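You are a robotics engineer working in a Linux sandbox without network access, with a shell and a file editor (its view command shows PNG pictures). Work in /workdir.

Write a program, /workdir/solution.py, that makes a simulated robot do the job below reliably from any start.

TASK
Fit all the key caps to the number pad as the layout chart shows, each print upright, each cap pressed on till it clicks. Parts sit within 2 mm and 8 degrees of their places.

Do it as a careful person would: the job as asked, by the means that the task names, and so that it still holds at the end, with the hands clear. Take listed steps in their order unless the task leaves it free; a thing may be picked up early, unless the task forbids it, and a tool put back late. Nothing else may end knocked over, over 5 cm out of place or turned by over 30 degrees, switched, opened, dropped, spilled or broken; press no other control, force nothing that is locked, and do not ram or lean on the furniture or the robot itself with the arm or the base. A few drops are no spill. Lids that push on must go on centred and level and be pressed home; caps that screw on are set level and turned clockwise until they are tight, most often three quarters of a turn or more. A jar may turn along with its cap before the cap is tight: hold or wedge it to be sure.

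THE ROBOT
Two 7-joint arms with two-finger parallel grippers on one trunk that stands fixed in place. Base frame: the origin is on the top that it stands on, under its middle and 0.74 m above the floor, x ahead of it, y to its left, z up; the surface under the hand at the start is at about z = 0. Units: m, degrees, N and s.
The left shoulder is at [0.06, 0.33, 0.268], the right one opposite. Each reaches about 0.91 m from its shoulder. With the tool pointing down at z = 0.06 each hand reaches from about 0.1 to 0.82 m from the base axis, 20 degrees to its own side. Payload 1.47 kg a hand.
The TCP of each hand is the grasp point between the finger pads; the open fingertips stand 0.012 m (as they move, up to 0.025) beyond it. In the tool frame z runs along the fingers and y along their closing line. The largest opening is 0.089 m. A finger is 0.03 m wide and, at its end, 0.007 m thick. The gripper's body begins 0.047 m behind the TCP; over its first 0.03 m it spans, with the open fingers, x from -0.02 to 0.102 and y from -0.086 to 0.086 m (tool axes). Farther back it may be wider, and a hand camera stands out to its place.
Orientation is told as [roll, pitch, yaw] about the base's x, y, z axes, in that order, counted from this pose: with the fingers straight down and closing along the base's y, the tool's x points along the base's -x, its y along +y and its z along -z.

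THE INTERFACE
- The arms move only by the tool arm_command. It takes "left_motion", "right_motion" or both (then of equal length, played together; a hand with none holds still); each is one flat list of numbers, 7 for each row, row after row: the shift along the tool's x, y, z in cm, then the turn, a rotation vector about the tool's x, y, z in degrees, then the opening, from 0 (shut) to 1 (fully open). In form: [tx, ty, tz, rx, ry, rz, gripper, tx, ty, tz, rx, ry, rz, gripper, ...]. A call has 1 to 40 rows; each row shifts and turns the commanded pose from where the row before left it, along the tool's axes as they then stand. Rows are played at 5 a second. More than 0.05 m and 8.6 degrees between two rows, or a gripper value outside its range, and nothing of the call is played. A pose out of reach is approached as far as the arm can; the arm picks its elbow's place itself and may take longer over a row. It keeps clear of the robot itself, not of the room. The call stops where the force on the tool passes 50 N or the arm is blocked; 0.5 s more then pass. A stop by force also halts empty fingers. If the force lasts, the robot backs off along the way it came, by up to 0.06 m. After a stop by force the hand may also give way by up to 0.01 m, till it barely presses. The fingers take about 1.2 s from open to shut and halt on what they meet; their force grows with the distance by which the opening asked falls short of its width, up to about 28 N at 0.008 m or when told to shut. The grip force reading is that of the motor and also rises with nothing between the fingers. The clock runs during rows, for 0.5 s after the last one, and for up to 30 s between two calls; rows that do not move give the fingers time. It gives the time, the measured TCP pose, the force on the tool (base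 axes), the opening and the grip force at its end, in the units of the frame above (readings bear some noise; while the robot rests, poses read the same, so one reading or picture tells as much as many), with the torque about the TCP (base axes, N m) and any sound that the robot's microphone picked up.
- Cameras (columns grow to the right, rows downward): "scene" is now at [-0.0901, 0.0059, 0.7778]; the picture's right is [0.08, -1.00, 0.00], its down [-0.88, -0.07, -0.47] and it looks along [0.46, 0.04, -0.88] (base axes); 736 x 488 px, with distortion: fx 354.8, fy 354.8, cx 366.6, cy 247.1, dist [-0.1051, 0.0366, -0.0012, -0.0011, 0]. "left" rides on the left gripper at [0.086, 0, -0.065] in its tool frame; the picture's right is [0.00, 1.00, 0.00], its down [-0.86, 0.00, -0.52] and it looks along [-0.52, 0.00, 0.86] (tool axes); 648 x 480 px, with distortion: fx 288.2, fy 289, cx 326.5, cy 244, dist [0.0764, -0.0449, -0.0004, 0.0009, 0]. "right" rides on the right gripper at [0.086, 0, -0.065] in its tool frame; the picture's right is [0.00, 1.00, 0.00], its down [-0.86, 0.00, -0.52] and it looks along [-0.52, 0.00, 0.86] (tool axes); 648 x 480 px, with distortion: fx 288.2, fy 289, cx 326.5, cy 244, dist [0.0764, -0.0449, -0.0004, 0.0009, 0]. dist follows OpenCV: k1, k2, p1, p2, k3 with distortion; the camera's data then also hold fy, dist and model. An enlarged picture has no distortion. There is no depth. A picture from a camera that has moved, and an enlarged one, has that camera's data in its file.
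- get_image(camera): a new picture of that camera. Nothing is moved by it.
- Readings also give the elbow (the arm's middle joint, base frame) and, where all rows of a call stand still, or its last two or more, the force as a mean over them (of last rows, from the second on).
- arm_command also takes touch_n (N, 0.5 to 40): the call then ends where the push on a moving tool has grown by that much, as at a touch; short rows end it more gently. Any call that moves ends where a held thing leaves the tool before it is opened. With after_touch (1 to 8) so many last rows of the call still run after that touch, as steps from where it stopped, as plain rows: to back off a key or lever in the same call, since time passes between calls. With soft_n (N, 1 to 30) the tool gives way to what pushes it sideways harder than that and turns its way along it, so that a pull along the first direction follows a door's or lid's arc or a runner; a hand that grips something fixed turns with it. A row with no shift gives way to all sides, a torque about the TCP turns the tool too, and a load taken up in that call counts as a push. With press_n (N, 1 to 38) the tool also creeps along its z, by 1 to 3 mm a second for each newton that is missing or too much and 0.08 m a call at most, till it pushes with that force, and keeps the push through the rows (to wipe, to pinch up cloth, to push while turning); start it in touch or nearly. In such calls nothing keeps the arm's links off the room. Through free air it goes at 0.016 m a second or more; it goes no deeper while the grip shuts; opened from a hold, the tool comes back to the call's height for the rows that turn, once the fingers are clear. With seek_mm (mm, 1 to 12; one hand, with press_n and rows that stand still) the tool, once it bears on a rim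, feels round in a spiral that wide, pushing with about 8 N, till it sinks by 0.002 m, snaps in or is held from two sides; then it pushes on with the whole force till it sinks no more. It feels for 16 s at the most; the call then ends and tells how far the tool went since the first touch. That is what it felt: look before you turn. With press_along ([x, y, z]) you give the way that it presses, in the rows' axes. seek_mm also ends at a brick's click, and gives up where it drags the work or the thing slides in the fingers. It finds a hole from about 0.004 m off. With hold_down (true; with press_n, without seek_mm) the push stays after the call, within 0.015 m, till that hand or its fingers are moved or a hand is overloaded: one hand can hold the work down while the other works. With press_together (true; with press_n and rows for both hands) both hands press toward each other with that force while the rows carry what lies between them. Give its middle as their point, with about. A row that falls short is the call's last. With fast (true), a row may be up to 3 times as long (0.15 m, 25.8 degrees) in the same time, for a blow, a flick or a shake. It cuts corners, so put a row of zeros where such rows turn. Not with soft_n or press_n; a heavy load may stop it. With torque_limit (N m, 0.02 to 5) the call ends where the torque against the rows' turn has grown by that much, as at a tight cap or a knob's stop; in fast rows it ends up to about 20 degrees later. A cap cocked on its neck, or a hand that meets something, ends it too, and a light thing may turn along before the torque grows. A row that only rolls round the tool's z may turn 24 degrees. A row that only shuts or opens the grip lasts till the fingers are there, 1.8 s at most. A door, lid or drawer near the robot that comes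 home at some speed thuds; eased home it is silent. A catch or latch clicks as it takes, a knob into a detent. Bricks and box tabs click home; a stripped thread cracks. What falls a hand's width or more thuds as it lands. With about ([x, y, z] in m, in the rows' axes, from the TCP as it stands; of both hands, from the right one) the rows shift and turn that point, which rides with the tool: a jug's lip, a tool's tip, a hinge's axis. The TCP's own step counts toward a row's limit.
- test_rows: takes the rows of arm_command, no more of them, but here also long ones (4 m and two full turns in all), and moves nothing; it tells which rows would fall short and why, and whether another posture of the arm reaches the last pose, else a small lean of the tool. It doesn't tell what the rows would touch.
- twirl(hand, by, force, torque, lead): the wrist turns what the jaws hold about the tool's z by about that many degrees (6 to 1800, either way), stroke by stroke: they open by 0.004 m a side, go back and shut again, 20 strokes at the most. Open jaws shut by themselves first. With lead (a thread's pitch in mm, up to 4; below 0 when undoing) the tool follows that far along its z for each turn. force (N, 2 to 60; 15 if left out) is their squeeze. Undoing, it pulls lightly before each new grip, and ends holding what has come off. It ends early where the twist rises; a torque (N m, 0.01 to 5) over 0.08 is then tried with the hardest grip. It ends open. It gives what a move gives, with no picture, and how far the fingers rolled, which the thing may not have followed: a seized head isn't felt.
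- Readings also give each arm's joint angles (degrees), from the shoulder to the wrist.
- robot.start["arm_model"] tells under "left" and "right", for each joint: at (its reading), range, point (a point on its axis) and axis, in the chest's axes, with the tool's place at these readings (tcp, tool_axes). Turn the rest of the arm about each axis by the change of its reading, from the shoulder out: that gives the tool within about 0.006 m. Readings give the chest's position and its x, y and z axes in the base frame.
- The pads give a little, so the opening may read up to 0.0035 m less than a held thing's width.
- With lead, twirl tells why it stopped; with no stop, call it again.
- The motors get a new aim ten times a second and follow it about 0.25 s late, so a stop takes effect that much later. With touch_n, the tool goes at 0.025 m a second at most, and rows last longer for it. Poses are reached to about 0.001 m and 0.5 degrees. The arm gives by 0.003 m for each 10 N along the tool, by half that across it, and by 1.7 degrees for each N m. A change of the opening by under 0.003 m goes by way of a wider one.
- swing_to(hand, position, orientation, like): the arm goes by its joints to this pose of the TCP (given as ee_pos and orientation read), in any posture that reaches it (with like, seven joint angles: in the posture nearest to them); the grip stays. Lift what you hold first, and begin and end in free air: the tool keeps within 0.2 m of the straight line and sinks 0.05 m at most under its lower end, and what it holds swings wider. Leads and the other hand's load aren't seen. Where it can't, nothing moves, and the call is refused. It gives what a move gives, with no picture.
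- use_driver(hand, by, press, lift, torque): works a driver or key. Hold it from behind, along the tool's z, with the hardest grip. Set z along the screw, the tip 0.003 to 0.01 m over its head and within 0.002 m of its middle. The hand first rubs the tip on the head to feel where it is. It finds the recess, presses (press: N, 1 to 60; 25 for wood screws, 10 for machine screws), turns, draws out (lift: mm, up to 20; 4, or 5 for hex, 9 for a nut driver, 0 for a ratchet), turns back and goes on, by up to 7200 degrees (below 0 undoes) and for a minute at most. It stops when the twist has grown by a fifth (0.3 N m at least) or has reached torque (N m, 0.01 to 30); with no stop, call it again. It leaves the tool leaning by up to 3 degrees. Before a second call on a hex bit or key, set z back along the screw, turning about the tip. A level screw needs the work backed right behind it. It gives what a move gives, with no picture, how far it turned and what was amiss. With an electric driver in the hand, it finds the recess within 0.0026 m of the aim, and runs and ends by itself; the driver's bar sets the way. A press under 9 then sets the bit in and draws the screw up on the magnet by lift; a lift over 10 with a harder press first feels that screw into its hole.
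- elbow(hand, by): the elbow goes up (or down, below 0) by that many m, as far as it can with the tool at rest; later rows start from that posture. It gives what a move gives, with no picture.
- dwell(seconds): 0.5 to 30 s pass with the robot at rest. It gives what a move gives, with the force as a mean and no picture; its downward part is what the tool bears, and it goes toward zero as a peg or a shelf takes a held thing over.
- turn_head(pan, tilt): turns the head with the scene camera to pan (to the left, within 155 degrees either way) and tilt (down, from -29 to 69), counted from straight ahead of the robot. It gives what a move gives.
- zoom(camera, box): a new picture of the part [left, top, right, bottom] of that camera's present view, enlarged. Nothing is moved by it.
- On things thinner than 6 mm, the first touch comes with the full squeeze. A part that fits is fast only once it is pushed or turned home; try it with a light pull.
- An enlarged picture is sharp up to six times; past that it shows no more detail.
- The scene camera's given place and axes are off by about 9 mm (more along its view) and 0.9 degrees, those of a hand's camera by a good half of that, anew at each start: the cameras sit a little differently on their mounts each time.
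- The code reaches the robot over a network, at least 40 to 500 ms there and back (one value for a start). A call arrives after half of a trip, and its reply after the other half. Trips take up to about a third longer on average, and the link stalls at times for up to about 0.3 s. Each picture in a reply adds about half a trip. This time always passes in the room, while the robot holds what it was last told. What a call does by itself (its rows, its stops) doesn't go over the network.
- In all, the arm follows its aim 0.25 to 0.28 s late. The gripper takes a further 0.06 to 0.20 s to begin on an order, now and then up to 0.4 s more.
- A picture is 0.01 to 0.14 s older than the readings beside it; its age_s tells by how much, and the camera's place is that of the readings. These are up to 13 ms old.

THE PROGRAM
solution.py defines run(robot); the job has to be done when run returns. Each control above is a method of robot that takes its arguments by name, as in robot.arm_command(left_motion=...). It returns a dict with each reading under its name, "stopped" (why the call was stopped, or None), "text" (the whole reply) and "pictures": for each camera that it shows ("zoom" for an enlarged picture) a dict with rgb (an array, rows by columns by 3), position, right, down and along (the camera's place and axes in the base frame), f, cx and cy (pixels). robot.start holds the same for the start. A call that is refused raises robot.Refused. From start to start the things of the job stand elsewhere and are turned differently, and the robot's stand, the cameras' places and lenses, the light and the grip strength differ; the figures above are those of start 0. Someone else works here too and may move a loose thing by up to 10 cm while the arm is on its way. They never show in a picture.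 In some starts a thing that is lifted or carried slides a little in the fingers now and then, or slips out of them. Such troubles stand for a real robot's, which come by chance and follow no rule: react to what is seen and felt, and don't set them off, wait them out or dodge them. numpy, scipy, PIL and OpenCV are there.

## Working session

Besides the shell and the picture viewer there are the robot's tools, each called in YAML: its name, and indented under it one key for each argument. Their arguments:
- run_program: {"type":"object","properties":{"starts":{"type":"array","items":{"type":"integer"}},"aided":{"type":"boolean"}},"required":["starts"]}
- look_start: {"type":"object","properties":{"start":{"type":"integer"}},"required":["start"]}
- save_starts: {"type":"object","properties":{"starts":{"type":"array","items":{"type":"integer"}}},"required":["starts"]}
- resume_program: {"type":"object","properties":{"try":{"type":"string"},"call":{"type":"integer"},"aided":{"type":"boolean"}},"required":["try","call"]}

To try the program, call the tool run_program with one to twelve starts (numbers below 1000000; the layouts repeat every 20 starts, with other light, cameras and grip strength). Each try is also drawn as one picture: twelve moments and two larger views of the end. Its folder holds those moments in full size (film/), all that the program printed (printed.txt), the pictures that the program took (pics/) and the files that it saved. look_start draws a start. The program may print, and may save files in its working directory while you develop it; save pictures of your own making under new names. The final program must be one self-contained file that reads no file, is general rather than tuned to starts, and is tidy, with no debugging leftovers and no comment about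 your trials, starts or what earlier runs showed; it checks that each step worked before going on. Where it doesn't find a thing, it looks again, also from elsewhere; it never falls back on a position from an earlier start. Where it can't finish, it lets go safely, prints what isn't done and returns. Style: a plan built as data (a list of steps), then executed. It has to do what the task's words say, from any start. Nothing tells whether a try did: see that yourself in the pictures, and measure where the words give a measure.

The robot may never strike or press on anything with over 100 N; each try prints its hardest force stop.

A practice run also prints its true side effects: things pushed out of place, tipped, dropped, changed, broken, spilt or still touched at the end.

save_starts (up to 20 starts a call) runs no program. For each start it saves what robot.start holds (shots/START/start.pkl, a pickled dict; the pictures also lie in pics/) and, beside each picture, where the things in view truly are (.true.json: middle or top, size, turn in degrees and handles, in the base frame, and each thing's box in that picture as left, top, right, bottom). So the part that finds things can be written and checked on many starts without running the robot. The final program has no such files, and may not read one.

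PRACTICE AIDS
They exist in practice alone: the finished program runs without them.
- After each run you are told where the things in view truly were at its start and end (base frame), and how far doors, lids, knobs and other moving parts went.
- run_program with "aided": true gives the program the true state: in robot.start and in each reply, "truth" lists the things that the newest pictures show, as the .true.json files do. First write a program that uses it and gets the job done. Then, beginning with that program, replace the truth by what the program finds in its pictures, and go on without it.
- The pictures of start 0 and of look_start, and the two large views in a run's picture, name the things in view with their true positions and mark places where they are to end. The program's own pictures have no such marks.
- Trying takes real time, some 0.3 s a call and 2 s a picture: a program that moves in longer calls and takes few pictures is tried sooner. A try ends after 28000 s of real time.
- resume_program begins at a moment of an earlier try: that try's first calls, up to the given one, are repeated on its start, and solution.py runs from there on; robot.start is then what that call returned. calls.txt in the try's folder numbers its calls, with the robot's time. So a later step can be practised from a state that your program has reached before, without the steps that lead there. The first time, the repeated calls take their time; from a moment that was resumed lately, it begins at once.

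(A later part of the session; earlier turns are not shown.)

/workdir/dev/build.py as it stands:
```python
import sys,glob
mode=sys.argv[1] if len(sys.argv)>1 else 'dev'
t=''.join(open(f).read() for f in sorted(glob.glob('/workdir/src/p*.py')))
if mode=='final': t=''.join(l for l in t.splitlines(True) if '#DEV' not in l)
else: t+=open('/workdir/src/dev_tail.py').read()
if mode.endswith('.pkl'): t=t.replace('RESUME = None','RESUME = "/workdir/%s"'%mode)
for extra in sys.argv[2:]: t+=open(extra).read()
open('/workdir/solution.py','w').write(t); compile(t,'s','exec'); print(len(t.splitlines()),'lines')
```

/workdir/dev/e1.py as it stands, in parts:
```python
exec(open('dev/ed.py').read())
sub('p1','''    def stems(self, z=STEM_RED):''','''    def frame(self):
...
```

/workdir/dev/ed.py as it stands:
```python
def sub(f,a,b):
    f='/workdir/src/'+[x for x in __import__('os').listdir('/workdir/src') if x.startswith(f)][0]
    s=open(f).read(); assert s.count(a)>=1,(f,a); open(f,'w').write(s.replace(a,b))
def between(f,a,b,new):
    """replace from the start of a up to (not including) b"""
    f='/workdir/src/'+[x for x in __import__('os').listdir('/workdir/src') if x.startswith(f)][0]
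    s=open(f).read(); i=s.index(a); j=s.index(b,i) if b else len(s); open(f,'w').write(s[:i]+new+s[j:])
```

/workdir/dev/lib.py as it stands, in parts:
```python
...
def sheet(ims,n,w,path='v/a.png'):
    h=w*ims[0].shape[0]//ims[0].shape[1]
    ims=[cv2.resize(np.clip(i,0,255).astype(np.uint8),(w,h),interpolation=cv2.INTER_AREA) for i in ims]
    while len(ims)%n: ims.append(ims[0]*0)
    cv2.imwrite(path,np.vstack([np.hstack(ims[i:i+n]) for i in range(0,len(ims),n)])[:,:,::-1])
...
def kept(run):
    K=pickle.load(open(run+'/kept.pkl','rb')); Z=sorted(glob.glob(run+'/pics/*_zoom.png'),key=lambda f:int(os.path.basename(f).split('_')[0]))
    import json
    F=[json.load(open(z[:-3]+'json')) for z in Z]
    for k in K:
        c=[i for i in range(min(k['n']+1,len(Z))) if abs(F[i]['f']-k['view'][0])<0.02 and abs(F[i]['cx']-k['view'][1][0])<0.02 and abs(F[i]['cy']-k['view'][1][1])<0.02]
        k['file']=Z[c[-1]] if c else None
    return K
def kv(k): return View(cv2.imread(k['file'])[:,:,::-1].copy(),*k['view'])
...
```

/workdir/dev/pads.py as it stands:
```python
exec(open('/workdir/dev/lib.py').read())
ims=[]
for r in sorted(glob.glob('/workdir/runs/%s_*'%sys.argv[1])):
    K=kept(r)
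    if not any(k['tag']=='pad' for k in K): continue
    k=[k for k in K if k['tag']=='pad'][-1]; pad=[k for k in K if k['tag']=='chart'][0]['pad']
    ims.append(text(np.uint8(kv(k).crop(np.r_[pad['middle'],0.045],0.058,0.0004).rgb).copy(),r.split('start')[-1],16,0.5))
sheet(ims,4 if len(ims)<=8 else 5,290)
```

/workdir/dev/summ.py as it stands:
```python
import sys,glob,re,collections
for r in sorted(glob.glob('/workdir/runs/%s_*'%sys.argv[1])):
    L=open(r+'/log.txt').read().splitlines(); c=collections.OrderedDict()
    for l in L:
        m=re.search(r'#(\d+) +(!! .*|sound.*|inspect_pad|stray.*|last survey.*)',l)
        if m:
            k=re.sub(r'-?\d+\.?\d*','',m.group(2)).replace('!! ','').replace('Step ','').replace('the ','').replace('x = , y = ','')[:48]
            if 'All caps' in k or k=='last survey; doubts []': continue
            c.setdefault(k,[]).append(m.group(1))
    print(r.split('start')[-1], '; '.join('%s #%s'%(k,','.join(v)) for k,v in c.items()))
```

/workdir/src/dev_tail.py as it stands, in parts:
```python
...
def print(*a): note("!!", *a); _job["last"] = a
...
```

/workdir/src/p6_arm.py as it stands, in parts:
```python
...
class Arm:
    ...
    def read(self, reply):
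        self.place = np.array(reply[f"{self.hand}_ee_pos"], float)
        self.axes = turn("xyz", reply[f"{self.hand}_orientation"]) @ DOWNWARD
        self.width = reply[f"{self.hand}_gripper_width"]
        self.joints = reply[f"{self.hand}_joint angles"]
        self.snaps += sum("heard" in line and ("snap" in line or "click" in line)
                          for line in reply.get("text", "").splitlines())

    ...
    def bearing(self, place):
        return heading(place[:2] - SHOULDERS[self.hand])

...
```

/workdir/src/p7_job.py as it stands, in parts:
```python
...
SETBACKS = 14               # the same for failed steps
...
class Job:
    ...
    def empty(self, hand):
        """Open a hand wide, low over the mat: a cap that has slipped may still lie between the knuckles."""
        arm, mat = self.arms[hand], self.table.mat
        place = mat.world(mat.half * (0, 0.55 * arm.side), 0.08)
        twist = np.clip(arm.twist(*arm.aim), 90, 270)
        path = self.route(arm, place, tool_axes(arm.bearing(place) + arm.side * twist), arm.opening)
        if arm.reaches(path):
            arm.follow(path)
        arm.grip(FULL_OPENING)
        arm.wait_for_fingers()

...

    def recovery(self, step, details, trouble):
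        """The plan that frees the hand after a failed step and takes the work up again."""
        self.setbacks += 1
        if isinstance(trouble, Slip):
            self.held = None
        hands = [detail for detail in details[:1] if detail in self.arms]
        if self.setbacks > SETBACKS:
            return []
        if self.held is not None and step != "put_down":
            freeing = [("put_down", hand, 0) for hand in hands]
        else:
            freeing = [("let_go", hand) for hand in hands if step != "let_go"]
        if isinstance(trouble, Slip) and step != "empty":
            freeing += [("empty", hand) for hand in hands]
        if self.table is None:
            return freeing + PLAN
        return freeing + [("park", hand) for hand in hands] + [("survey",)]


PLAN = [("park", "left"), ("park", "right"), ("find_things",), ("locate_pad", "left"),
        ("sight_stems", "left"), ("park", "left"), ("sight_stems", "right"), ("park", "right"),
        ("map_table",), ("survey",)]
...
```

```bash
cd /workdir; python - <<'E'
exec(open('dev/ed.py').read())
between('p7','    def recovery(','PLAN = [','''    def recovery(self, step, details, trouble):
        """The plan that frees the hand after a failed step and takes the work up again."""
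        self.setbacks += 1
        if isinstance(trouble, Slip):
            self.held = None
        if self.setbacks > SETBACKS:
            return []
        hands = [detail for detail in details[:1] if detail in self.arms]
        if self.table is None:
            return [("let_go", hand) for hand in hands if step != "let_go"] + PLAN
        if self.held is not None and step != "put_down":
            freeing = [("put_down", hand, 0) for hand in hands]
        else:
            freeing = [(way, hand) for hand in hands for way in ("let_go", "empty") if way != step]
        return freeing + [("park", hand) for hand in hands] + [("survey",)]


''')
sub('p7','''        """Open a hand wide, low over the mat: a cap that has slipped may still lie between the knuckles."""
        arm, mat = self.arms[hand], self.table.mat
''','''        """Open a shut hand wide, low over the mat: a cap that has slipped may still lie between the knuckles."""
        arm, mat = self.arms[hand], self.table.mat
        if arm.opening > 0:
            return
''')
sub('p7','arm.bearing(place) + arm.side * twist), arm.opening)','arm.bearing(place) + arm.side * twist), 0)')
E
python dev/build.py; awk -F'#' '{split($2,a," "); if (a[1]>687) print}' runs/023_start403/log.txt | grep -v -E "pad watch" | cut -c1-130 | awk '/test/{n++; next} {if(n) print "   ("n" tests)"; n=0; print}'; python - <<'E'
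exec(open('/workdir/dev/lib.py').read())
K=kept('/workdir/runs/023_start403')
S=[k for k in K if k['tag']=='scan' and k['view'][2][2]<0.5]; print(len(S))
sheet([kv(k).rgb for k in S],5,300,'/workdir/v/a.png')
E
```

```text
1917 lines
 936 #688 !! Step inspect: no cap lies at x = 0.004, y = 0.039 now.
 942 #705 survey 16 fitted; doubts [] loose [0.19 0.12 0.11 0.07]
   (1 tests)
1009 #765 survey 16 fitted; doubts [] loose [0.23 0.13 0.08 0.08]
1009 #765 inspect left [ 4.59 44.05  5.95] tilt 0 score 0.23 again 2
   (7 tests)
1025 #774 !! Step inspect: the left arm stopped: out of reach.
1032 #792 survey 16 fitted; doubts [] loose [0.21 0.13 0.11 0.09]
1032 #792 inspect right [ 4.27 39.14  5.95] tilt 0 score 0.21 again 3
   (8 tests)
1048 #803 !! Step inspect: no cap lies at x = 0.004, y = 0.039 now.
1055 #820 survey 16 fitted; doubts [] loose [0.19 0.13 0.1  0.09]
1055 #834 survey 16 fitted; doubts [] loose [0.21 0.13 0.13 0.09]
1055 #834 inspect left [11.54 39.21  5.95] tilt 0 score 0.21 again 4
   (6 tests)
1081 #843 !! Step inspect: no cap lies at x = 0.012, y = 0.039 now.
1088 #848 last survey; doubts []
1088 #848 !! Not fitted: the key in row 4, column 1.
1088 #848 end, real 1740 s, cpu 151
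13
```

View /workdir/v/a.png

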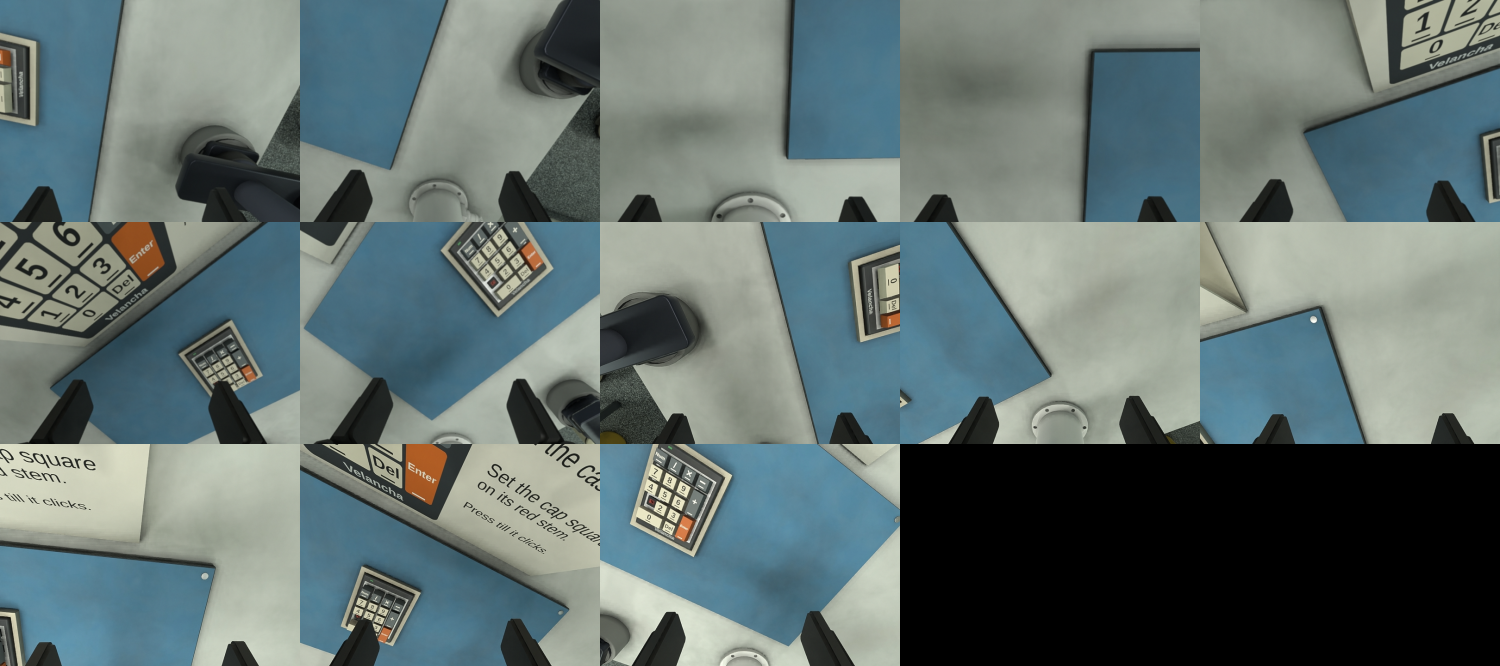

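run_program:
  starts: [412,413,414,415,416,417,418,419,420,421,423,428]

```text
start 412: the program ran to its end; ended at 943 s after 579 calls; force stops 0; side effects: none; picture: runs/024_start412/film.png
truly, at the start (base frame, m): key cap middle [0.389, -0.062, 0.02], turned -111.0 degrees; key cap middle [0.273, 0.074, 0.02], turned 16.0 degrees; key cap middle [0.186, 0.053, 0.02], turned -132.0 degrees; key cap middle [0.39, 0.034, 0.02], turned 179.0 degrees; key cap middle [0.413, -0.109, 0.02], turned 1.0 degrees; key cap middle [0.132, 0.239, 0.02], turned -53.0 degrees; key cap middle [0.394, -0.173, 0.02], turned 107.0 degrees; key cap middle [0.389, 0.26, 0.02], turned -164.0 degrees; key cap middle [0.453, -0.218, 0.02], turned -159.0 degrees; key cap middle [0.343, 0.309, 0.02], turned -38.0 degrees; key cap middle [0.112, 0.158, 0.008], turned 179.0 degrees; key cap middle [0.176, 0.256, 0.02], turned 3.0 degrees; key cap middle [0.22, -0.297, 0.02], turned -148.0 degrees; key cap middle [0.345, -0.24, 0.02], turned 169.0 degrees; key cap middle [0.203, -0.345, 0.014], turned 130.0 degrees; key cap middle [0.338, 0.091, 0.02], turned -38.0 degrees
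truly, at the end (base frame, m): key cap middle [0.334, 0.029, 0.042], turned -93.0 degrees; key cap middle [0.334, 0.01, 0.043], turned -90.0 degrees; key cap middle [0.334, -0.009, 0.042], turned -90.0 degrees; key cap middle [0.334, -0.028, 0.042], turned -90.0 degrees; key cap middle [0.315, 0.029, 0.042], turned -87.0 degrees; key cap middle [0.315, 0.01, 0.042], turned -90.0 degrees; key cap middle [0.315, -0.009, 0.042], turned -90.0 degrees; key cap middle [0.305, -0.028, 0.042], turned -90.0 degrees; key cap middle [0.296, 0.029, 0.042], turned -90.0 degrees; key cap middle [0.296, 0.01, 0.043], turned -90.0 degrees; key cap middle [0.296, -0.009, 0.042], turned -88.0 degrees; key cap middle [0.277, 0.029, 0.042], turned -92.0 degrees; key cap middle [0.277, 0.01, 0.042], turned -90.0 degrees; key cap middle [0.277, -0.009, 0.042], turned -93.0 degrees; key cap middle [0.267, -0.028, 0.042], turned -90.0 degrees; key cap middle [0.258, 0.019, 0.042], turned -90.0 degrees
All caps are fitted and have clicked home.

start 413: the program ran to its end; ended at 727 s after 543 calls; force stops 0; side effects: none; picture: runs/024_start413/film.png
truly, at the start (base frame, m): key cap middle [0.249, 0.236, 0.02], turned 73.0 degrees; key cap middle [0.452, 0.268, 0.02], turned -136.0 degrees; key cap middle [0.379, 0.028, 0.02], turned 49.0 degrees; key cap middle [0.49, 0.12, 0.02], turned 97.0 degrees; key cap middle [0.161, -0.218, 0.008], turned -135.0 degrees; key cap middle [0.182, -0.061, 0.02], turned 130.0 degrees; key cap middle [0.347, -0.122, 0.02], turned 131.0 degrees; key cap middle [0.252, 0.295, 0.006], turned -77.0 degrees; key cap middle [0.462, -0.374, 0.02], turned -169.0 degrees; key cap middle [0.453, -0.214, 0.02], turned 59.0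 degrees; key cap middle [0.492, 0.18, 0.02], turned 175.0 degrees; key cap middle [0.244, -0.01, 0.02], turned -100.0 degrees; key cap middle [0.213, 0.064, 0.02], turned -100.0 degrees; key cap middle [0.227, -0.188, 0.02], turned 100.0 degrees; key cap middle [0.483, 0.003, 0.02], turned 43.0 degrees; key cap middle [0.367, -0.216, 0.02], turned -17.0 degrees
truly, at the end (base frame, m): key cap middle [0.384, -0.021, 0.042], turned -90.0 degrees; key cap middle [0.384, -0.04, 0.042], turned -90.0 degrees; key cap middle [0.384, -0.059, 0.042], turned -90.0 degrees; key cap middle [0.384, -0.078, 0.042], turned -90.0 degrees; key cap middle [0.365, -0.021, 0.042], turned -90.0 degrees; key cap middle [0.365, -0.04, 0.042], turned -91.0 degrees; key cap middle [0.365, -0.059, 0.043], turned -90.0 degrees; key cap middle [0.355, -0.078, 0.042], turned -90.0 degrees; key cap middle [0.346, -0.021, 0.042], turned -90.0 degrees; key cap middle [0.346, -0.04, 0.042], turned -89.0 degrees; key cap middle [0.346, -0.059, 0.042], turned -87.0 degrees; key cap middle [0.327, -0.021, 0.042], turned -90.0 degrees; key cap middle [0.327, -0.04, 0.042], turned -90.0 degrees; key cap middle [0.327, -0.059, 0.042], turned -90.0 degrees; key cap middle [0.317, -0.078, 0.043], turned -90.0 degrees; key cap middle [0.308, -0.03, 0.042], turned -90.0 degrees
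All caps are fitted and have clicked home.

start 414: the program ran to its end; ended at 866 s after 672 calls; force stops 0; side effects: none; picture: runs/024_start414/film.png
truly, at the start (base frame, m): key cap middle [0.258, 0.033, 0.02], turned 109.0 degrees; key cap middle [0.4, 0.351, 0.008], turned -82.0 degrees; key cap middle [0.354, 0.318, 0.02], turned -120.0 degrees; key cap middle [0.387, 0.26, 0.02], turned 53.0 degrees; key cap middle [0.194, -0.116, 0.02], turned -112.0 degrees; key cap middle [0.213, 0.364, 0.006], turned 138.0 degrees; key cap middle [0.234, -0.168, 0.02], turned -72.0 degrees; key cap middle [0.403, -0.09, 0.02], turned -47.0 degrees; key cap middle [0.211, -0.243, 0.02], turned 21.0 degrees; key cap middle [0.207, -0.012, 0.02], turned 23.0 degrees; key cap middle [0.484, 0.152, 0.02], turned 41.0 degrees; key cap middle [0.167, 0.096, 0.006], turned -122.0 degrees; key cap middle [0.156, -0.191, 0.008], turned -27.0 degrees; key cap middle [0.369, -0.347, 0.008], turned -136.0 degrees; key cap middle [0.321, -0.299, 0.02], turned -176.0 degrees; key cap middle [0.26, -0.303, 0.02], turned -116.0 degrees
truly, at the end (base frame, m): key cap middle [0.384, 0.028, 0.042], turned -90.0 degrees; key cap middle [0.384, 0.009, 0.042], turned -91.0 degrees; key cap middle [0.384, -0.01, 0.042], turned -90.0 degrees; key cap middle [0.384, -0.029, 0.042], turned -90.0 degrees; key cap middle [0.365, 0.028, 0.042], turned -90.0 degrees; key cap middle [0.365, 0.009, 0.042], turned -90.0 degrees; key cap middle [0.365, -0.01, 0.042], turned -90.0 degrees; key cap middle [0.355, -0.029, 0.042], turned -90.0 degrees; key cap middle [0.346, 0.028, 0.042], turned -90.0 degrees; key cap middle [0.346, 0.01, 0.043], turned -90.0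 degrees; key cap middle [0.346, -0.01, 0.042], turned -90.0 degrees; key cap middle [0.327, 0.028, 0.042], turned -88.0 degrees; key cap middle [0.327, 0.009, 0.042], turned -89.0 degrees; key cap middle [0.327, -0.01, 0.042], turned -90.0 degrees; key cap middle [0.317, -0.029, 0.042], turned -90.0 degrees; key cap middle [0.308, 0.019, 0.042], turned -90.0 degrees
All caps are fitted and have clicked home.

start 415: the program ran to its end; ended at 681 s after 460 calls; force stops 0; side effects: none; picture: runs/024_start415/film.png
truly, at the start (base frame, m): key cap middle [0.492, 0.064, 0.02], turned -40.0 degrees; key cap middle [0.458, 0.162, 0.02], turned 69.0 degrees; key cap middle [0.363, 0.311, 0.02], turned -81.0 degrees; key cap middle [0.404, 0.192, 0.02], turned 131.0 degrees; key cap middle [0.288, 0.123, 0.02], turned -43.0 degrees; key cap middle [0.382, -0.049, 0.02], turned -5.0 degrees; key cap middle [0.281, -0.248, 0.02], turned -68.0 degrees; key cap middle [0.431, -0.097, 0.02], turned -41.0 degrees; key cap middle [0.325, -0.054, 0.02], turned -53.0 degrees; key cap middle [0.222, 0.083, 0.02], turned 47.0 degrees; key cap middle [0.446, 0.308, 0.02], turned -28.0 degrees; key cap middle [0.5, 0.183, 0.02], turned -159.0 degrees; key cap middle [0.17, -0.093, 0.006], turned 97.0 degrees; key cap middle [0.502, -0.155, 0.02], turned -148.0 degrees; key cap middle [0.492, -0.065, 0.02], turned -164.0 degrees; key cap middle [0.215, -0.042, 0.02], turned -48.0 degrees
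truly, at the end (base frame, m): key cap middle [0.384, 0.079, 0.042], turned -91.0 degrees; key cap middle [0.384, 0.059, 0.042], turned -90.0 degrees; key cap middle [0.384, 0.04, 0.042], turned -90.0 degrees; key cap middle [0.384, 0.021, 0.042], turned -90.0 degrees; key cap middle [0.365, 0.079, 0.042], turned -90.0 degrees; key cap middle [0.365, 0.059, 0.042], turned -90.0 degrees; key cap middle [0.365, 0.04, 0.042], turned -90.0 degrees; key cap middle [0.355, 0.021, 0.042], turned -90.0 degrees; key cap middle [0.346, 0.079, 0.042], turned -90.0 degrees; key cap middle [0.346, 0.059, 0.042], turned -90.0 degrees; key cap middle [0.346, 0.04, 0.042], turned -89.0 degrees; key cap middle [0.327, 0.079, 0.042], turned -88.0 degrees; key cap middle [0.327, 0.06, 0.042], turned -92.0 degrees; key cap middle [0.327, 0.04, 0.042], turned -92.0 degrees; key cap middle [0.317, 0.021, 0.042], turned -90.0 degrees; key cap middle [0.308, 0.069, 0.042], turned -89.0 degrees
All caps are fitted and have clicked home.

start 416: the program ran to its end; ended at 894 s after 558 calls; force stops 0; side effects: none; picture: runs/024_start416/film.png
truly, at the start (base frame, m): key cap middle [0.414, 0.005, 0.02], turned -75.0 degrees; key cap middle [0.335, 0.366, 0.02], turned 49.0 degrees; key cap middle [0.2, -0.061, 0.02], turned -56.0 degrees; key cap middle [0.312, 0.323, 0.02], turned 171.0 degrees; key cap middle [0.202, -0.27, 0.02], turned 133.0 degrees; key cap middle [0.119, 0.028, 0.006], turned 2.0 degrees; key cap middle [0.396, -0.095, 0.02], turned 164.0 degrees; key cap middle [0.42, 0.324, 0.02], turned 126.0 degrees; key cap middle [0.429, -0.198, 0.02], turned 75.0 degrees; key cap middle [0.377, -0.054, 0.02], turned -76.0 degrees; key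 cap middle [0.313, 0.203, 0.02], turned 20.0 degrees; key cap middle [0.279, 0.401, 0.008], turned 118.0 degrees; key cap middle [0.139, 0.123, 0.02], turned -146.0 degrees; key cap middle [0.382, 0.053, 0.02], turned -106.0 degrees; key cap middle [0.309, -0.054, 0.02], turned 51.0 degrees; key cap middle [0.116, -0.101, 0.008], turned -83.0 degrees
truly, at the end (base frame, m): key cap middle [0.333, 0.078, 0.042], turned -89.0 degrees; key cap middle [0.333, 0.059, 0.042], turned -90.0 degrees; key cap middle [0.333, 0.04, 0.042], turned -90.0 degrees; key cap middle [0.333, 0.021, 0.042], turned -90.0 degrees; key cap middle [0.314, 0.078, 0.042], turned -91.0 degrees; key cap middle [0.314, 0.059, 0.042], turned -90.0 degrees; key cap middle [0.314, 0.04, 0.042], turned -90.0 degrees; key cap middle [0.305, 0.021, 0.042], turned -90.0 degrees; key cap middle [0.295, 0.079, 0.042], turned -90.0 degrees; key cap middle [0.295, 0.059, 0.042], turned -91.0 degrees; key cap middle [0.295, 0.04, 0.042], turned -91.0 degrees; key cap middle [0.276, 0.079, 0.042], turned -90.0 degrees; key cap middle [0.276, 0.06, 0.042], turned -90.0 degrees; key cap middle [0.276, 0.04, 0.042], turned -91.0 degrees; key cap middle [0.266, 0.021, 0.042], turned -91.0 degrees; key cap middle [0.257, 0.069, 0.042], turned -89.0 degrees
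All caps are fitted and have clicked home.

start 417: the program ran to its end; ended at 790 s after 628 calls; force stops 0; side effects: none; picture: runs/024_start417/film.png
truly, at the start (base frame, m): key cap middle [0.268, 0.271, 0.02], turned -34.0 degrees; key cap middle [0.227, 0.153, 0.02], turned 9.0 degrees; key cap middle [0.163, -0.028, 0.006], turned -144.0 degrees; key cap middle [0.182, -0.087, 0.02], turned -114.0 degrees; key cap middle [0.483, -0.149, 0.02], turned 156.0 degrees; key cap middle [0.198, 0.212, 0.02], turned -172.0 degrees; key cap middle [0.383, -0.241, 0.02], turned 176.0 degrees; key cap middle [0.361, 0.263, 0.02], turned 90.0 degrees; key cap middle [0.436, 0.044, 0.02], turned 48.0 degrees; key cap middle [0.498, 0.074, 0.02], turned -122.0 degrees; key cap middle [0.444, 0.131, 0.02], turned 111.0 degrees; key cap middle [0.181, 0.178, 0.02], turned -111.0 degrees; key cap middle [0.221, -0.19, 0.02], turned 136.0 degrees; key cap middle [0.388, -0.394, 0.008], turned -155.0 degrees; key cap middle [0.254, -0.124, 0.02], turned 2.0 degrees; key cap middle [0.492, -0.193, 0.02], turned -143.0 degrees
truly, at the end (base frame, m): key cap middle [0.384, -0.021, 0.042], turned -90.0 degrees; key cap middle [0.384, -0.04, 0.042], turned -91.0 degrees; key cap middle [0.384, -0.059, 0.042], turned -91.0 degrees; key cap middle [0.384, -0.078, 0.042], turned -91.0 degrees; key cap middle [0.365, -0.021, 0.042], turned -90.0 degrees; key cap middle [0.365, -0.04, 0.042], turned -91.0 degrees; key cap middle [0.365, -0.059, 0.042], turned -91.0 degrees; key cap middle [0.355, -0.078, 0.042], turned -90.0 degrees; key cap middle [0.346, -0.021, 0.042], turned -90.0 degrees; key cap middle [0.346, -0.04, 0.042], turned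 -90.0 degrees; key cap middle [0.346, -0.059, 0.042], turned -92.0 degrees; key cap middle [0.326, -0.021, 0.042], turned -90.0 degrees; key cap middle [0.327, -0.04, 0.042], turned -90.0 degrees; key cap middle [0.326, -0.059, 0.043], turned -90.0 degrees; key cap middle [0.317, -0.078, 0.042], turned -90.0 degrees; key cap middle [0.307, -0.031, 0.042], turned -90.0 degrees
All caps are fitted and have clicked home.

start 418: the program ran to its end; ended at 1413 s after 1044 calls; force stops 0; side effects: none; picture: runs/024_start418/film.png
truly, at the start (base frame, m): key cap middle [0.325, 0.136, 0.02], turned -63.0 degrees; key cap middle [0.316, -0.043, 0.02], turned 119.0 degrees; key cap middle [0.366, 0.163, 0.02], turned -150.0 degrees; key cap middle [0.215, 0.308, 0.02], turned -1.0 degrees; key cap middle [0.48, -0.11, 0.02], turned -78.0 degrees; key cap middle [0.28, 0.351, 0.02], turned -41.0 degrees; key cap middle [0.267, -0.02, 0.02], turned 82.0 degrees; key cap middle [0.171, 0.096, 0.016], turned 80.0 degrees; key cap middle [0.466, 0.044, 0.02], turned -147.0 degrees; key cap middle [0.401, 0.217, 0.02], turned 67.0 degrees; key cap middle [0.216, 0.005, 0.02], turned 87.0 degrees; key cap middle [0.423, 0.37, 0.02], turned -166.0 degrees; key cap middle [0.221, 0.091, 0.02], turned 157.0 degrees; key cap middle [0.339, -0.205, 0.02], turned -34.0 degrees; key cap middle [0.208, -0.236, 0.02], turned -56.0 degrees; key cap middle [0.286, -0.273, 0.02], turned 141.0 degrees
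truly, at the end (base frame, m): key cap middle [0.299, 0.337, 0.042], turned -40.0 degrees; key cap middle [0.316, -0.043, 0.02], turned 119.0 degrees; key cap middle [0.328, 0.312, 0.042], turned -40.0 degrees; key cap middle [0.215, 0.308, 0.02], turned -1.0 degrees; key cap middle [0.48, -0.11, 0.02], turned -78.0 degrees; key cap middle [0.301, 0.31, 0.042], turned -41.0 degrees; key cap middle [0.267, -0.02, 0.02], turned 82.0 degrees; key cap middle [0.324, 0.278, 0.043], turned -40.0 degrees; key cap middle [0.274, 0.308, 0.042], turned -41.0 degrees; key cap middle [0.288, 0.296, 0.042], turned -44.0 degrees; key cap middle [0.342, -0.046, 0.022], turned 66.0 degrees; key cap middle [0.262, 0.294, 0.042], turned -40.0 degrees; key cap middle [0.276, 0.281, 0.042], turned -39.0 degrees; key cap middle [0.339, -0.205, 0.02], turned -34.0 degrees; key cap middle [0.299, -0.015, 0.02], turned -93.0 degrees; key cap middle [0.286, -0.273, 0.02], turned 141.0 degrees
Not fitted: the key in row 1, column 2; the key in row 1, column 4; the key in row 2, column 1; the key in row 2, column 3; the key in row 2, column 4; the key in row 3, column 3; the key in row 4, column 3; the key in row 4, column 4; the key in row 5, column 1; the key in row 5, column 3.

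start 419: the program ran to its end; ended at 812 s after 501 calls; force stops 0; side effects: none; picture: runs/024_start419/film.png
truly, at the start (base frame, m): key cap middle [0.203, 0.211, 0.02], turned -4.0 degrees; key cap middle [0.399, 0.293, 0.006], turned 175.0 degrees; key cap middle [0.382, 0.196, 0.02], turned -30.0 degrees; key cap middle [0.437, 0.215, 0.02], turned 89.0 degrees; key cap middle [0.345, -0.399, 0.008], turned -93.0 degrees; key cap middle [0.262, 0.228, 0.02], turned 124.0 degrees; key cap middle [0.225, -0.117, 0.02], turned -126.0 degrees; key cap middle [0.479, -0.077, 0.02], turned -138.0 degrees; key cap middle [0.384, -0.189, 0.02], turned 33.0 degrees; key cap middle [0.172, -0.19, 0.008], turned -1.0 degrees; key cap middle [0.209, -0.045, 0.02], turned -152.0 degrees; key cap middle [0.249, 0.276, 0.02], turned -159.0 degrees; key cap middle [0.201, 0.11, 0.02], turned 26.0 degrees; key cap middle [0.489, -0.008, 0.02], turned 92.0 degrees; key cap middle [0.278, -0.377, 0.02], turned -52.0 degrees; key cap middle [0.301, -0.294, 0.02], turned 129.0 degrees
truly, at the end (base frame, m): key cap middle [0.384, -0.021, 0.042], turned -87.0 degrees; key cap middle [0.384, -0.04, 0.042], turned -90.0 degrees; key cap middle [0.384, -0.059, 0.042], turned -90.0 degrees; key cap middle [0.384, -0.079, 0.042], turned -90.0 degrees; key cap middle [0.365, -0.021, 0.042], turned -91.0 degrees; key cap middle [0.365, -0.04, 0.042], turned -90.0 degrees; key cap middle [0.365, -0.059, 0.042], turned -93.0 degrees; key cap middle [0.355, -0.078, 0.042], turned -91.0 degrees; key cap middle [0.346, -0.021, 0.042], turned -91.0 degrees; key cap middle [0.346, -0.04, 0.042], turned -91.0 degrees; key cap middle [0.346, -0.059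, 0.042], turned -91.0 degrees; key cap middle [0.327, -0.021, 0.042], turned -90.0 degrees; key cap middle [0.327, -0.04, 0.042], turned -90.0 degrees; key cap middle [0.327, -0.059, 0.042], turned -92.0 degrees; key cap middle [0.317, -0.078, 0.042], turned -90.0 degrees; key cap middle [0.308, -0.031, 0.042], turned -90.0 degrees
All caps are fitted and have clicked home.

start 420: the program ran to its end; ended at 655 s after 495 calls; force stops 0; side effects: none; picture: runs/024_start420/film.png
truly, at the start (base frame, m): key cap middle [0.31, 0.343, 0.006], turned -60.0 degrees; key cap middle [0.452, 0.304, 0.02], turned -134.0 degrees; key cap middle [0.351, -0.198, 0.02], turned -80.0 degrees; key cap middle [0.485, 0.055, 0.02], turned 170.0 degrees; key cap middle [0.216, -0.202, 0.02], turned 74.0 degrees; key cap middle [0.286, 0.184, 0.02], turned -43.0 degrees; key cap middle [0.224, 0.034, 0.02], turned 55.0 degrees; key cap middle [0.204, -0.017, 0.02], turned 121.0 degrees; key cap middle [0.295, 0.071, 0.02], turned 104.0 degrees; key cap middle [0.343, 0.239, 0.02], turned -81.0 degrees; key cap middle [0.477, -0.041, 0.02], turned -62.0 degrees; key cap middle [0.461, 0.202, 0.02], turned -111.0 degrees; key cap middle [0.399, 0.102, 0.02], turned -80.0 degrees; key cap middle [0.257, -0.145, 0.02], turned -46.0 degrees; key cap middle [0.265, -0.318, 0.02], turned -67.0 degrees; key cap middle [0.163, -0.093, 0.008], turned 96.0 degrees
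truly, at the end (base frame, m): key cap middle [0.384, 0.028, 0.042], turned -90.0 degrees; key cap middle [0.384, 0.009, 0.042], turned -90.0 degrees; key cap middle [0.384, -0.01, 0.042], turned -90.0 degrees; key cap middle [0.384, -0.029, 0.042], turned -90.0 degrees; key cap middle [0.364, 0.028, 0.042], turned -90.0 degrees; key cap middle [0.364, 0.009, 0.042], turned -91.0 degrees; key cap middle [0.364, -0.01, 0.042], turned -90.0 degrees; key cap middle [0.355, -0.029, 0.042], turned -90.0 degrees; key cap middle [0.345, 0.028, 0.042], turned -90.0 degrees; key cap middle [0.345, 0.009, 0.042], turned -90.0 degrees; key cap middle [0.345, -0.01, 0.042], turned -90.0 degrees; key cap middle [0.326, 0.028, 0.042], turned -91.0 degrees; key cap middle [0.326, 0.009, 0.042], turned -89.0 degrees; key cap middle [0.326, -0.01, 0.042], turned -90.0 degrees; key cap middle [0.317, -0.029, 0.042], turned -89.0 degrees; key cap middle [0.307, 0.019, 0.042], turned -90.0 degrees
All caps are fitted and have clicked home.

start 421: the program ran to its end; ended at 865 s after 637 calls; force stops 0; side effects: none; picture: runs/024_start421/film.png
truly, at the start (base frame, m): key cap middle [0.442, -0.073, 0.02], turned -16.0 degrees; key cap middle [0.47, 0.219, 0.02], turned 138.0 degrees; key cap middle [0.249, -0.119, 0.02], turned 19.0 degrees; key cap middle [0.349, 0.348, 0.006], turned -117.0 degrees; key cap middle [0.224, -0.029, 0.02], turned -125.0 degrees; key cap middle [0.188, 0.159, 0.02], turned -56.0 degrees; key cap middle [0.316, -0.363, 0.006], turned 121.0 degrees; key cap middle [0.387, 0.303, 0.02], turned 126.0 degrees; key cap middle [0.229, -0.186, 0.02], turned -105.0 degrees; key cap middle [0.312, 0.088, 0.02], turned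 54.0 degrees; key cap middle [0.376, -0.125, 0.02], turned -80.0 degrees; key cap middle [0.216, 0.107, 0.02], turned -137.0 degrees; key cap middle [0.248, -0.321, 0.02], turned 126.0 degrees; key cap middle [0.185, 0.066, 0.02], turned -80.0 degrees; key cap middle [0.435, -0.297, 0.02], turned -42.0 degrees; key cap middle [0.416, 0.103, 0.02], turned 45.0 degrees
truly, at the end (base frame, m): key cap middle [0.384, 0.029, 0.042], turned -89.0 degrees; key cap middle [0.384, 0.01, 0.042], turned -90.0 degrees; key cap middle [0.384, -0.01, 0.042], turned -91.0 degrees; key cap middle [0.384, -0.029, 0.042], turned -90.0 degrees; key cap middle [0.365, 0.029, 0.042], turned -90.0 degrees; key cap middle [0.365, 0.01, 0.042], turned -88.0 degrees; key cap middle [0.365, -0.009, 0.043], turned -90.0 degrees; key cap middle [0.355, -0.029, 0.042], turned -90.0 degrees; key cap middle [0.346, 0.029, 0.042], turned -90.0 degrees; key cap middle [0.346, 0.01, 0.042], turned -90.0 degrees; key cap middle [0.346, -0.01, 0.042], turned -89.0 degrees; key cap middle [0.327, 0.029, 0.042], turned -90.0 degrees; key cap middle [0.327, 0.01, 0.042], turned -92.0 degrees; key cap middle [0.327, -0.01, 0.042], turned -92.0 degrees; key cap middle [0.317, -0.029, 0.042], turned -88.0 degrees; key cap middle [0.308, 0.019, 0.042], turned -90.0 degrees
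All caps are fitted and have clicked home.

start 423: the program ran to its end; ended at 806 s after 604 calls; force stops 0; side effects: none; picture: runs/024_start423/film.png
truly, at the start (base frame, m): key cap middle [0.182, 0.208, 0.02], turned 113.0 degrees; key cap middle [0.23, 0.158, 0.02], turned 179.0 degrees; key cap middle [0.402, 0.158, 0.02], turned 157.0 degrees; key cap middle [0.218, 0.221, 0.02], turned -96.0 degrees; key cap middle [0.288, -0.365, 0.02], turned 159.0 degrees; key cap middle [0.384, 0.256, 0.02], turned 0.0 degrees; key cap middle [0.284, -0.278, 0.02], turned -27.0 degrees; key cap middle [0.445, 0.073, 0.02], turned -115.0 degrees; key cap middle [0.472, -0.218, 0.02], turned -41.0 degrees; key cap middle [0.238, 0.273, 0.02], turned 91.0 degrees; key cap middle [0.467, 0.217, 0.02], turned 75.0 degrees; key cap middle [0.233, -0.163, 0.02], turned -37.0 degrees; key cap middle [0.2, 0.081, 0.02], turned 173.0 degrees; key cap middle [0.19, -0.1, 0.02], turned 40.0 degrees; key cap middle [0.447, -0.064, 0.02], turned 18.0 degrees; key cap middle [0.222, 0.026, 0.02], turned -59.0 degrees
truly, at the end (base frame, m): key cap middle [0.384, -0.022, 0.042], turned -91.0 degrees; key cap middle [0.384, -0.041, 0.042], turned -91.0 degrees; key cap middle [0.384, -0.06, 0.042], turned -89.0 degrees; key cap middle [0.384, -0.079, 0.042], turned -90.0 degrees; key cap middle [0.365, -0.021, 0.042], turned -91.0 degrees; key cap middle [0.365, -0.041, 0.042], turned -90.0 degrees; key cap middle [0.365, -0.06, 0.042], turned -91.0 degrees; key cap middle [0.355, -0.079, 0.042], turned -90.0 degrees; key cap middle [0.346, -0.021, 0.042], turned -89.0 degrees; key cap middle [0.346, -0.04, 0.042], turned -90.0 degrees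; key cap middle [0.346, -0.06, 0.042], turned -90.0 degrees; key cap middle [0.327, -0.021, 0.042], turned -90.0 degrees; key cap middle [0.327, -0.04, 0.042], turned -90.0 degrees; key cap middle [0.327, -0.06, 0.042], turned -90.0 degrees; key cap middle [0.317, -0.079, 0.042], turned -89.0 degrees; key cap middle [0.308, -0.031, 0.042], turned -90.0 degrees
All caps are fitted and have clicked home.

start 428: the program ran to its end; ended at 929 s after 493 calls; force stops 0; side effects: none; picture: runs/024_start428/film.png
truly, at the start (base frame, m): key cap middle [0.346, 0.259, 0.02], turned -138.0 degrees; key cap middle [0.481, 0.104, 0.02], turned 34.0 degrees; key cap middle [0.497, 0.214, 0.02], turned -37.0 degrees; key cap middle [0.205, 0.234, 0.02], turned 84.0 degrees; key cap middle [0.233, -0.229, 0.02], turned -68.0 degrees; key cap middle [0.159, 0.117, 0.008], turned 122.0 degrees; key cap middle [0.385, -0.19, 0.02], turned -12.0 degrees; key cap middle [0.367, 0.339, 0.02], turned 125.0 degrees; key cap middle [0.484, 0.026, 0.02], turned -110.0 degrees; key cap middle [0.502, -0.108, 0.02], turned -131.0 degrees; key cap middle [0.24, 0.198, 0.02], turned 90.0 degrees; key cap middle [0.267, 0.372, 0.02], turned -93.0 degrees; key cap middle [0.22, -0.004, 0.02], turned 154.0 degrees; key cap middle [0.484, -0.234, 0.02], turned 57.0 degrees; key cap middle [0.353, -0.272, 0.02], turned -13.0 degrees; key cap middle [0.395, -0.073, 0.02], turned 10.0 degrees
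truly, at the end (base frame, m): key cap middle [0.384, 0.079, 0.042], turned -90.0 degrees; key cap middle [0.384, 0.06, 0.042], turned -90.0 degrees; key cap middle [0.384, 0.041, 0.043], turned -90.0 degrees; key cap middle [0.384, 0.021, 0.042], turned -90.0 degrees; key cap middle [0.365, 0.079, 0.042], turned -91.0 degrees; key cap middle [0.365, 0.06, 0.042], turned -90.0 degrees; key cap middle [0.365, 0.041, 0.042], turned -90.0 degrees; key cap middle [0.355, 0.021, 0.042], turned -92.0 degrees; key cap middle [0.346, 0.079, 0.042], turned -89.0 degrees; key cap middle [0.346, 0.06, 0.042], turned -90.0 degrees; key cap middle [0.346, 0.04, 0.042], turned -90.0 degrees; key cap middle [0.327, 0.079, 0.042], turned -89.0 degrees; key cap middle [0.327, 0.06, 0.042], turned -89.0 degrees; key cap middle [0.327, 0.04, 0.042], turned -91.0 degrees; key cap middle [0.317, 0.021, 0.042], turned -91.0 degrees; key cap middle [0.307, 0.069, 0.042], turned -90.0 degrees
All caps are fitted and have clicked home.
```

```bash
cd /workdir; python dev/summ.py 024; grep -H -E "pressed (0\.[8-9]|1\.)" runs/024_*/log.txt | cut -c15-90; cat runs/024_*/log.txt | grep -c pressed; python dev/pads.py 024
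```

```text
412 pick: fingers shut to  mm, not on cap's  mm. #53; inspect: no cap lies at  now. #211; carry: cap has moved in fingers. #296
413 pick: fingers shut to  mm, not on cap's  mm. #168
414 inspect: no cap lies at  now. #190; carry: cap has moved in fingers. #341; inspect: right hand can't look at . #583
415 
416 
417 carry: cap has moved in fingers. #197; carry: cap slipped out of fingers. #250; inspect: no cap lies at  now. #347
418 sound heard: thud #129,153; pick: cap slipped out of fingers. #129; carry: cap slipped out of fingers. #153,239; press: cap on key in row , column  didn't click  #358,389; inspect_pad #373,404,453,459,465,471,477,483,492,498,550,556,562,568,577,583,590,596,602,644,650,656,662,668,677,683,689,725,731,737,746,752,758,764,770,807,813,819,825,831,840,846,852,893,899,905,914,920,927,933,939,975,981,987,993,999,1008,1014,1020; stray (array([ ,  ,  ]), , ) #410,483,568,752,776,927,999; put_down: there is no free place for cap. #434; stray (array([,  ,  ]), , ) #459,465,471,477,489,498,505,556,562,574,583,590,596,602,650,662,674,683,689,695,731,737,743,764,770,825,831,846,852,858,899,905,911,920,933,939,945,981,987,993,1005,1014,1020; inspect_pad: no loose cap can be made out on pad #459,465,471,477,483,489,498,505,556,562,568,574,583,590,596,602,608,650,656,662,668,674,683,689,695,731,737,743,752,758,764,770,776,813,819,825,831,837,846,852,858,899,905,911,920,927,933,939,945,981,987,993,999,1005,1014,1020,1026; inspect: no cap can be made out at . #514,617; pick: fingers met something on their way to a ca #532,626,707,789,957,1038; stray (array([  ,  ,  ]), , ) #608; stray (array([,   ,   ]), , ) #656; stray (array([,  ,   ]), , ) #668,837; stray (array([  ,  ,    ]), , ) #758; stray (array([,  ,    ]), , ) #813; stray (array([,   ,  ]),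 , ) #819,1026; pick: fingers shut to  mm, not on cap's  mm. #872; last survey; doubts [array([,  ,   ]), array([,  #1044; The pad doesn't look as it should at . #1044,1044,1044,1044,1044,1044,1044,1044; Not fitted: key in row , column ; key in row , c #1044
419 pick: fingers shut to  mm, not on cap's  mm. #51
420 carry: cap has moved in fingers. #323
421 pick: fingers shut to  mm, not on cap's  mm. #53; carry: cap slipped out of fingers. #234,447; carry: cap has moved in fingers. #365
423 carry: cap slipped out of fingers. #145,194,538,563; pick: fingers shut to  mm, not on cap's  mm. #298; inspect: no cap lies at  now. #337
428 pick: fingers shut to  mm, not on cap's  mm. #267
412/log.txt: 255 #162   pressed 1.3 pitch 0 snaps 1
412/log.txt: 368 #234   pressed 1.3 pitch 0 snaps 1
412/log.txt: 928 #570   pressed 1.2 pitch 0 snaps 0
413/log.txt: 119 #91   pressed 1.3 pitch 0 snaps 1
413/log.txt: 429 #316   pressed 1.2 pitch 0 snaps 1
413/log.txt: 484 #361   pressed 1.0 pitch 0 snaps 0
414/log.txt: 549 #432   pressed 1.2 pitch 0 snaps 1
414/log.txt: 850 #661   pressed 1.2 pitch 0 snaps 0
417/log.txt: 784 #623   pressed 1.3 pitch 0 snaps 1
418/log.txt: 455 #350   pressed 1.3 pitch 0 snaps 0
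418/log.txt: 461 #354   pressed 1.3 pitch 10 snaps 0
418/log.txt: 467 #358   pressed 1.1 pitch 10 snaps 0
418/log.txt: 495 #381   pressed 1.5 pitch 0 snaps 0
418/log.txt: 501 #385   pressed 1.4 pitch 10 snaps 0
418/log.txt: 507 #389   pressed 1.3 pitch 10 snaps 0
421/log.txt: 857 #632   pressed 1.1 pitch 0 snaps 1
428/log.txt: 301 #162   pressed 1.0 pitch 0 snaps 1
428/log.txt: 832 #444   pressed 1.5 pitch 0 snaps 0
204
```

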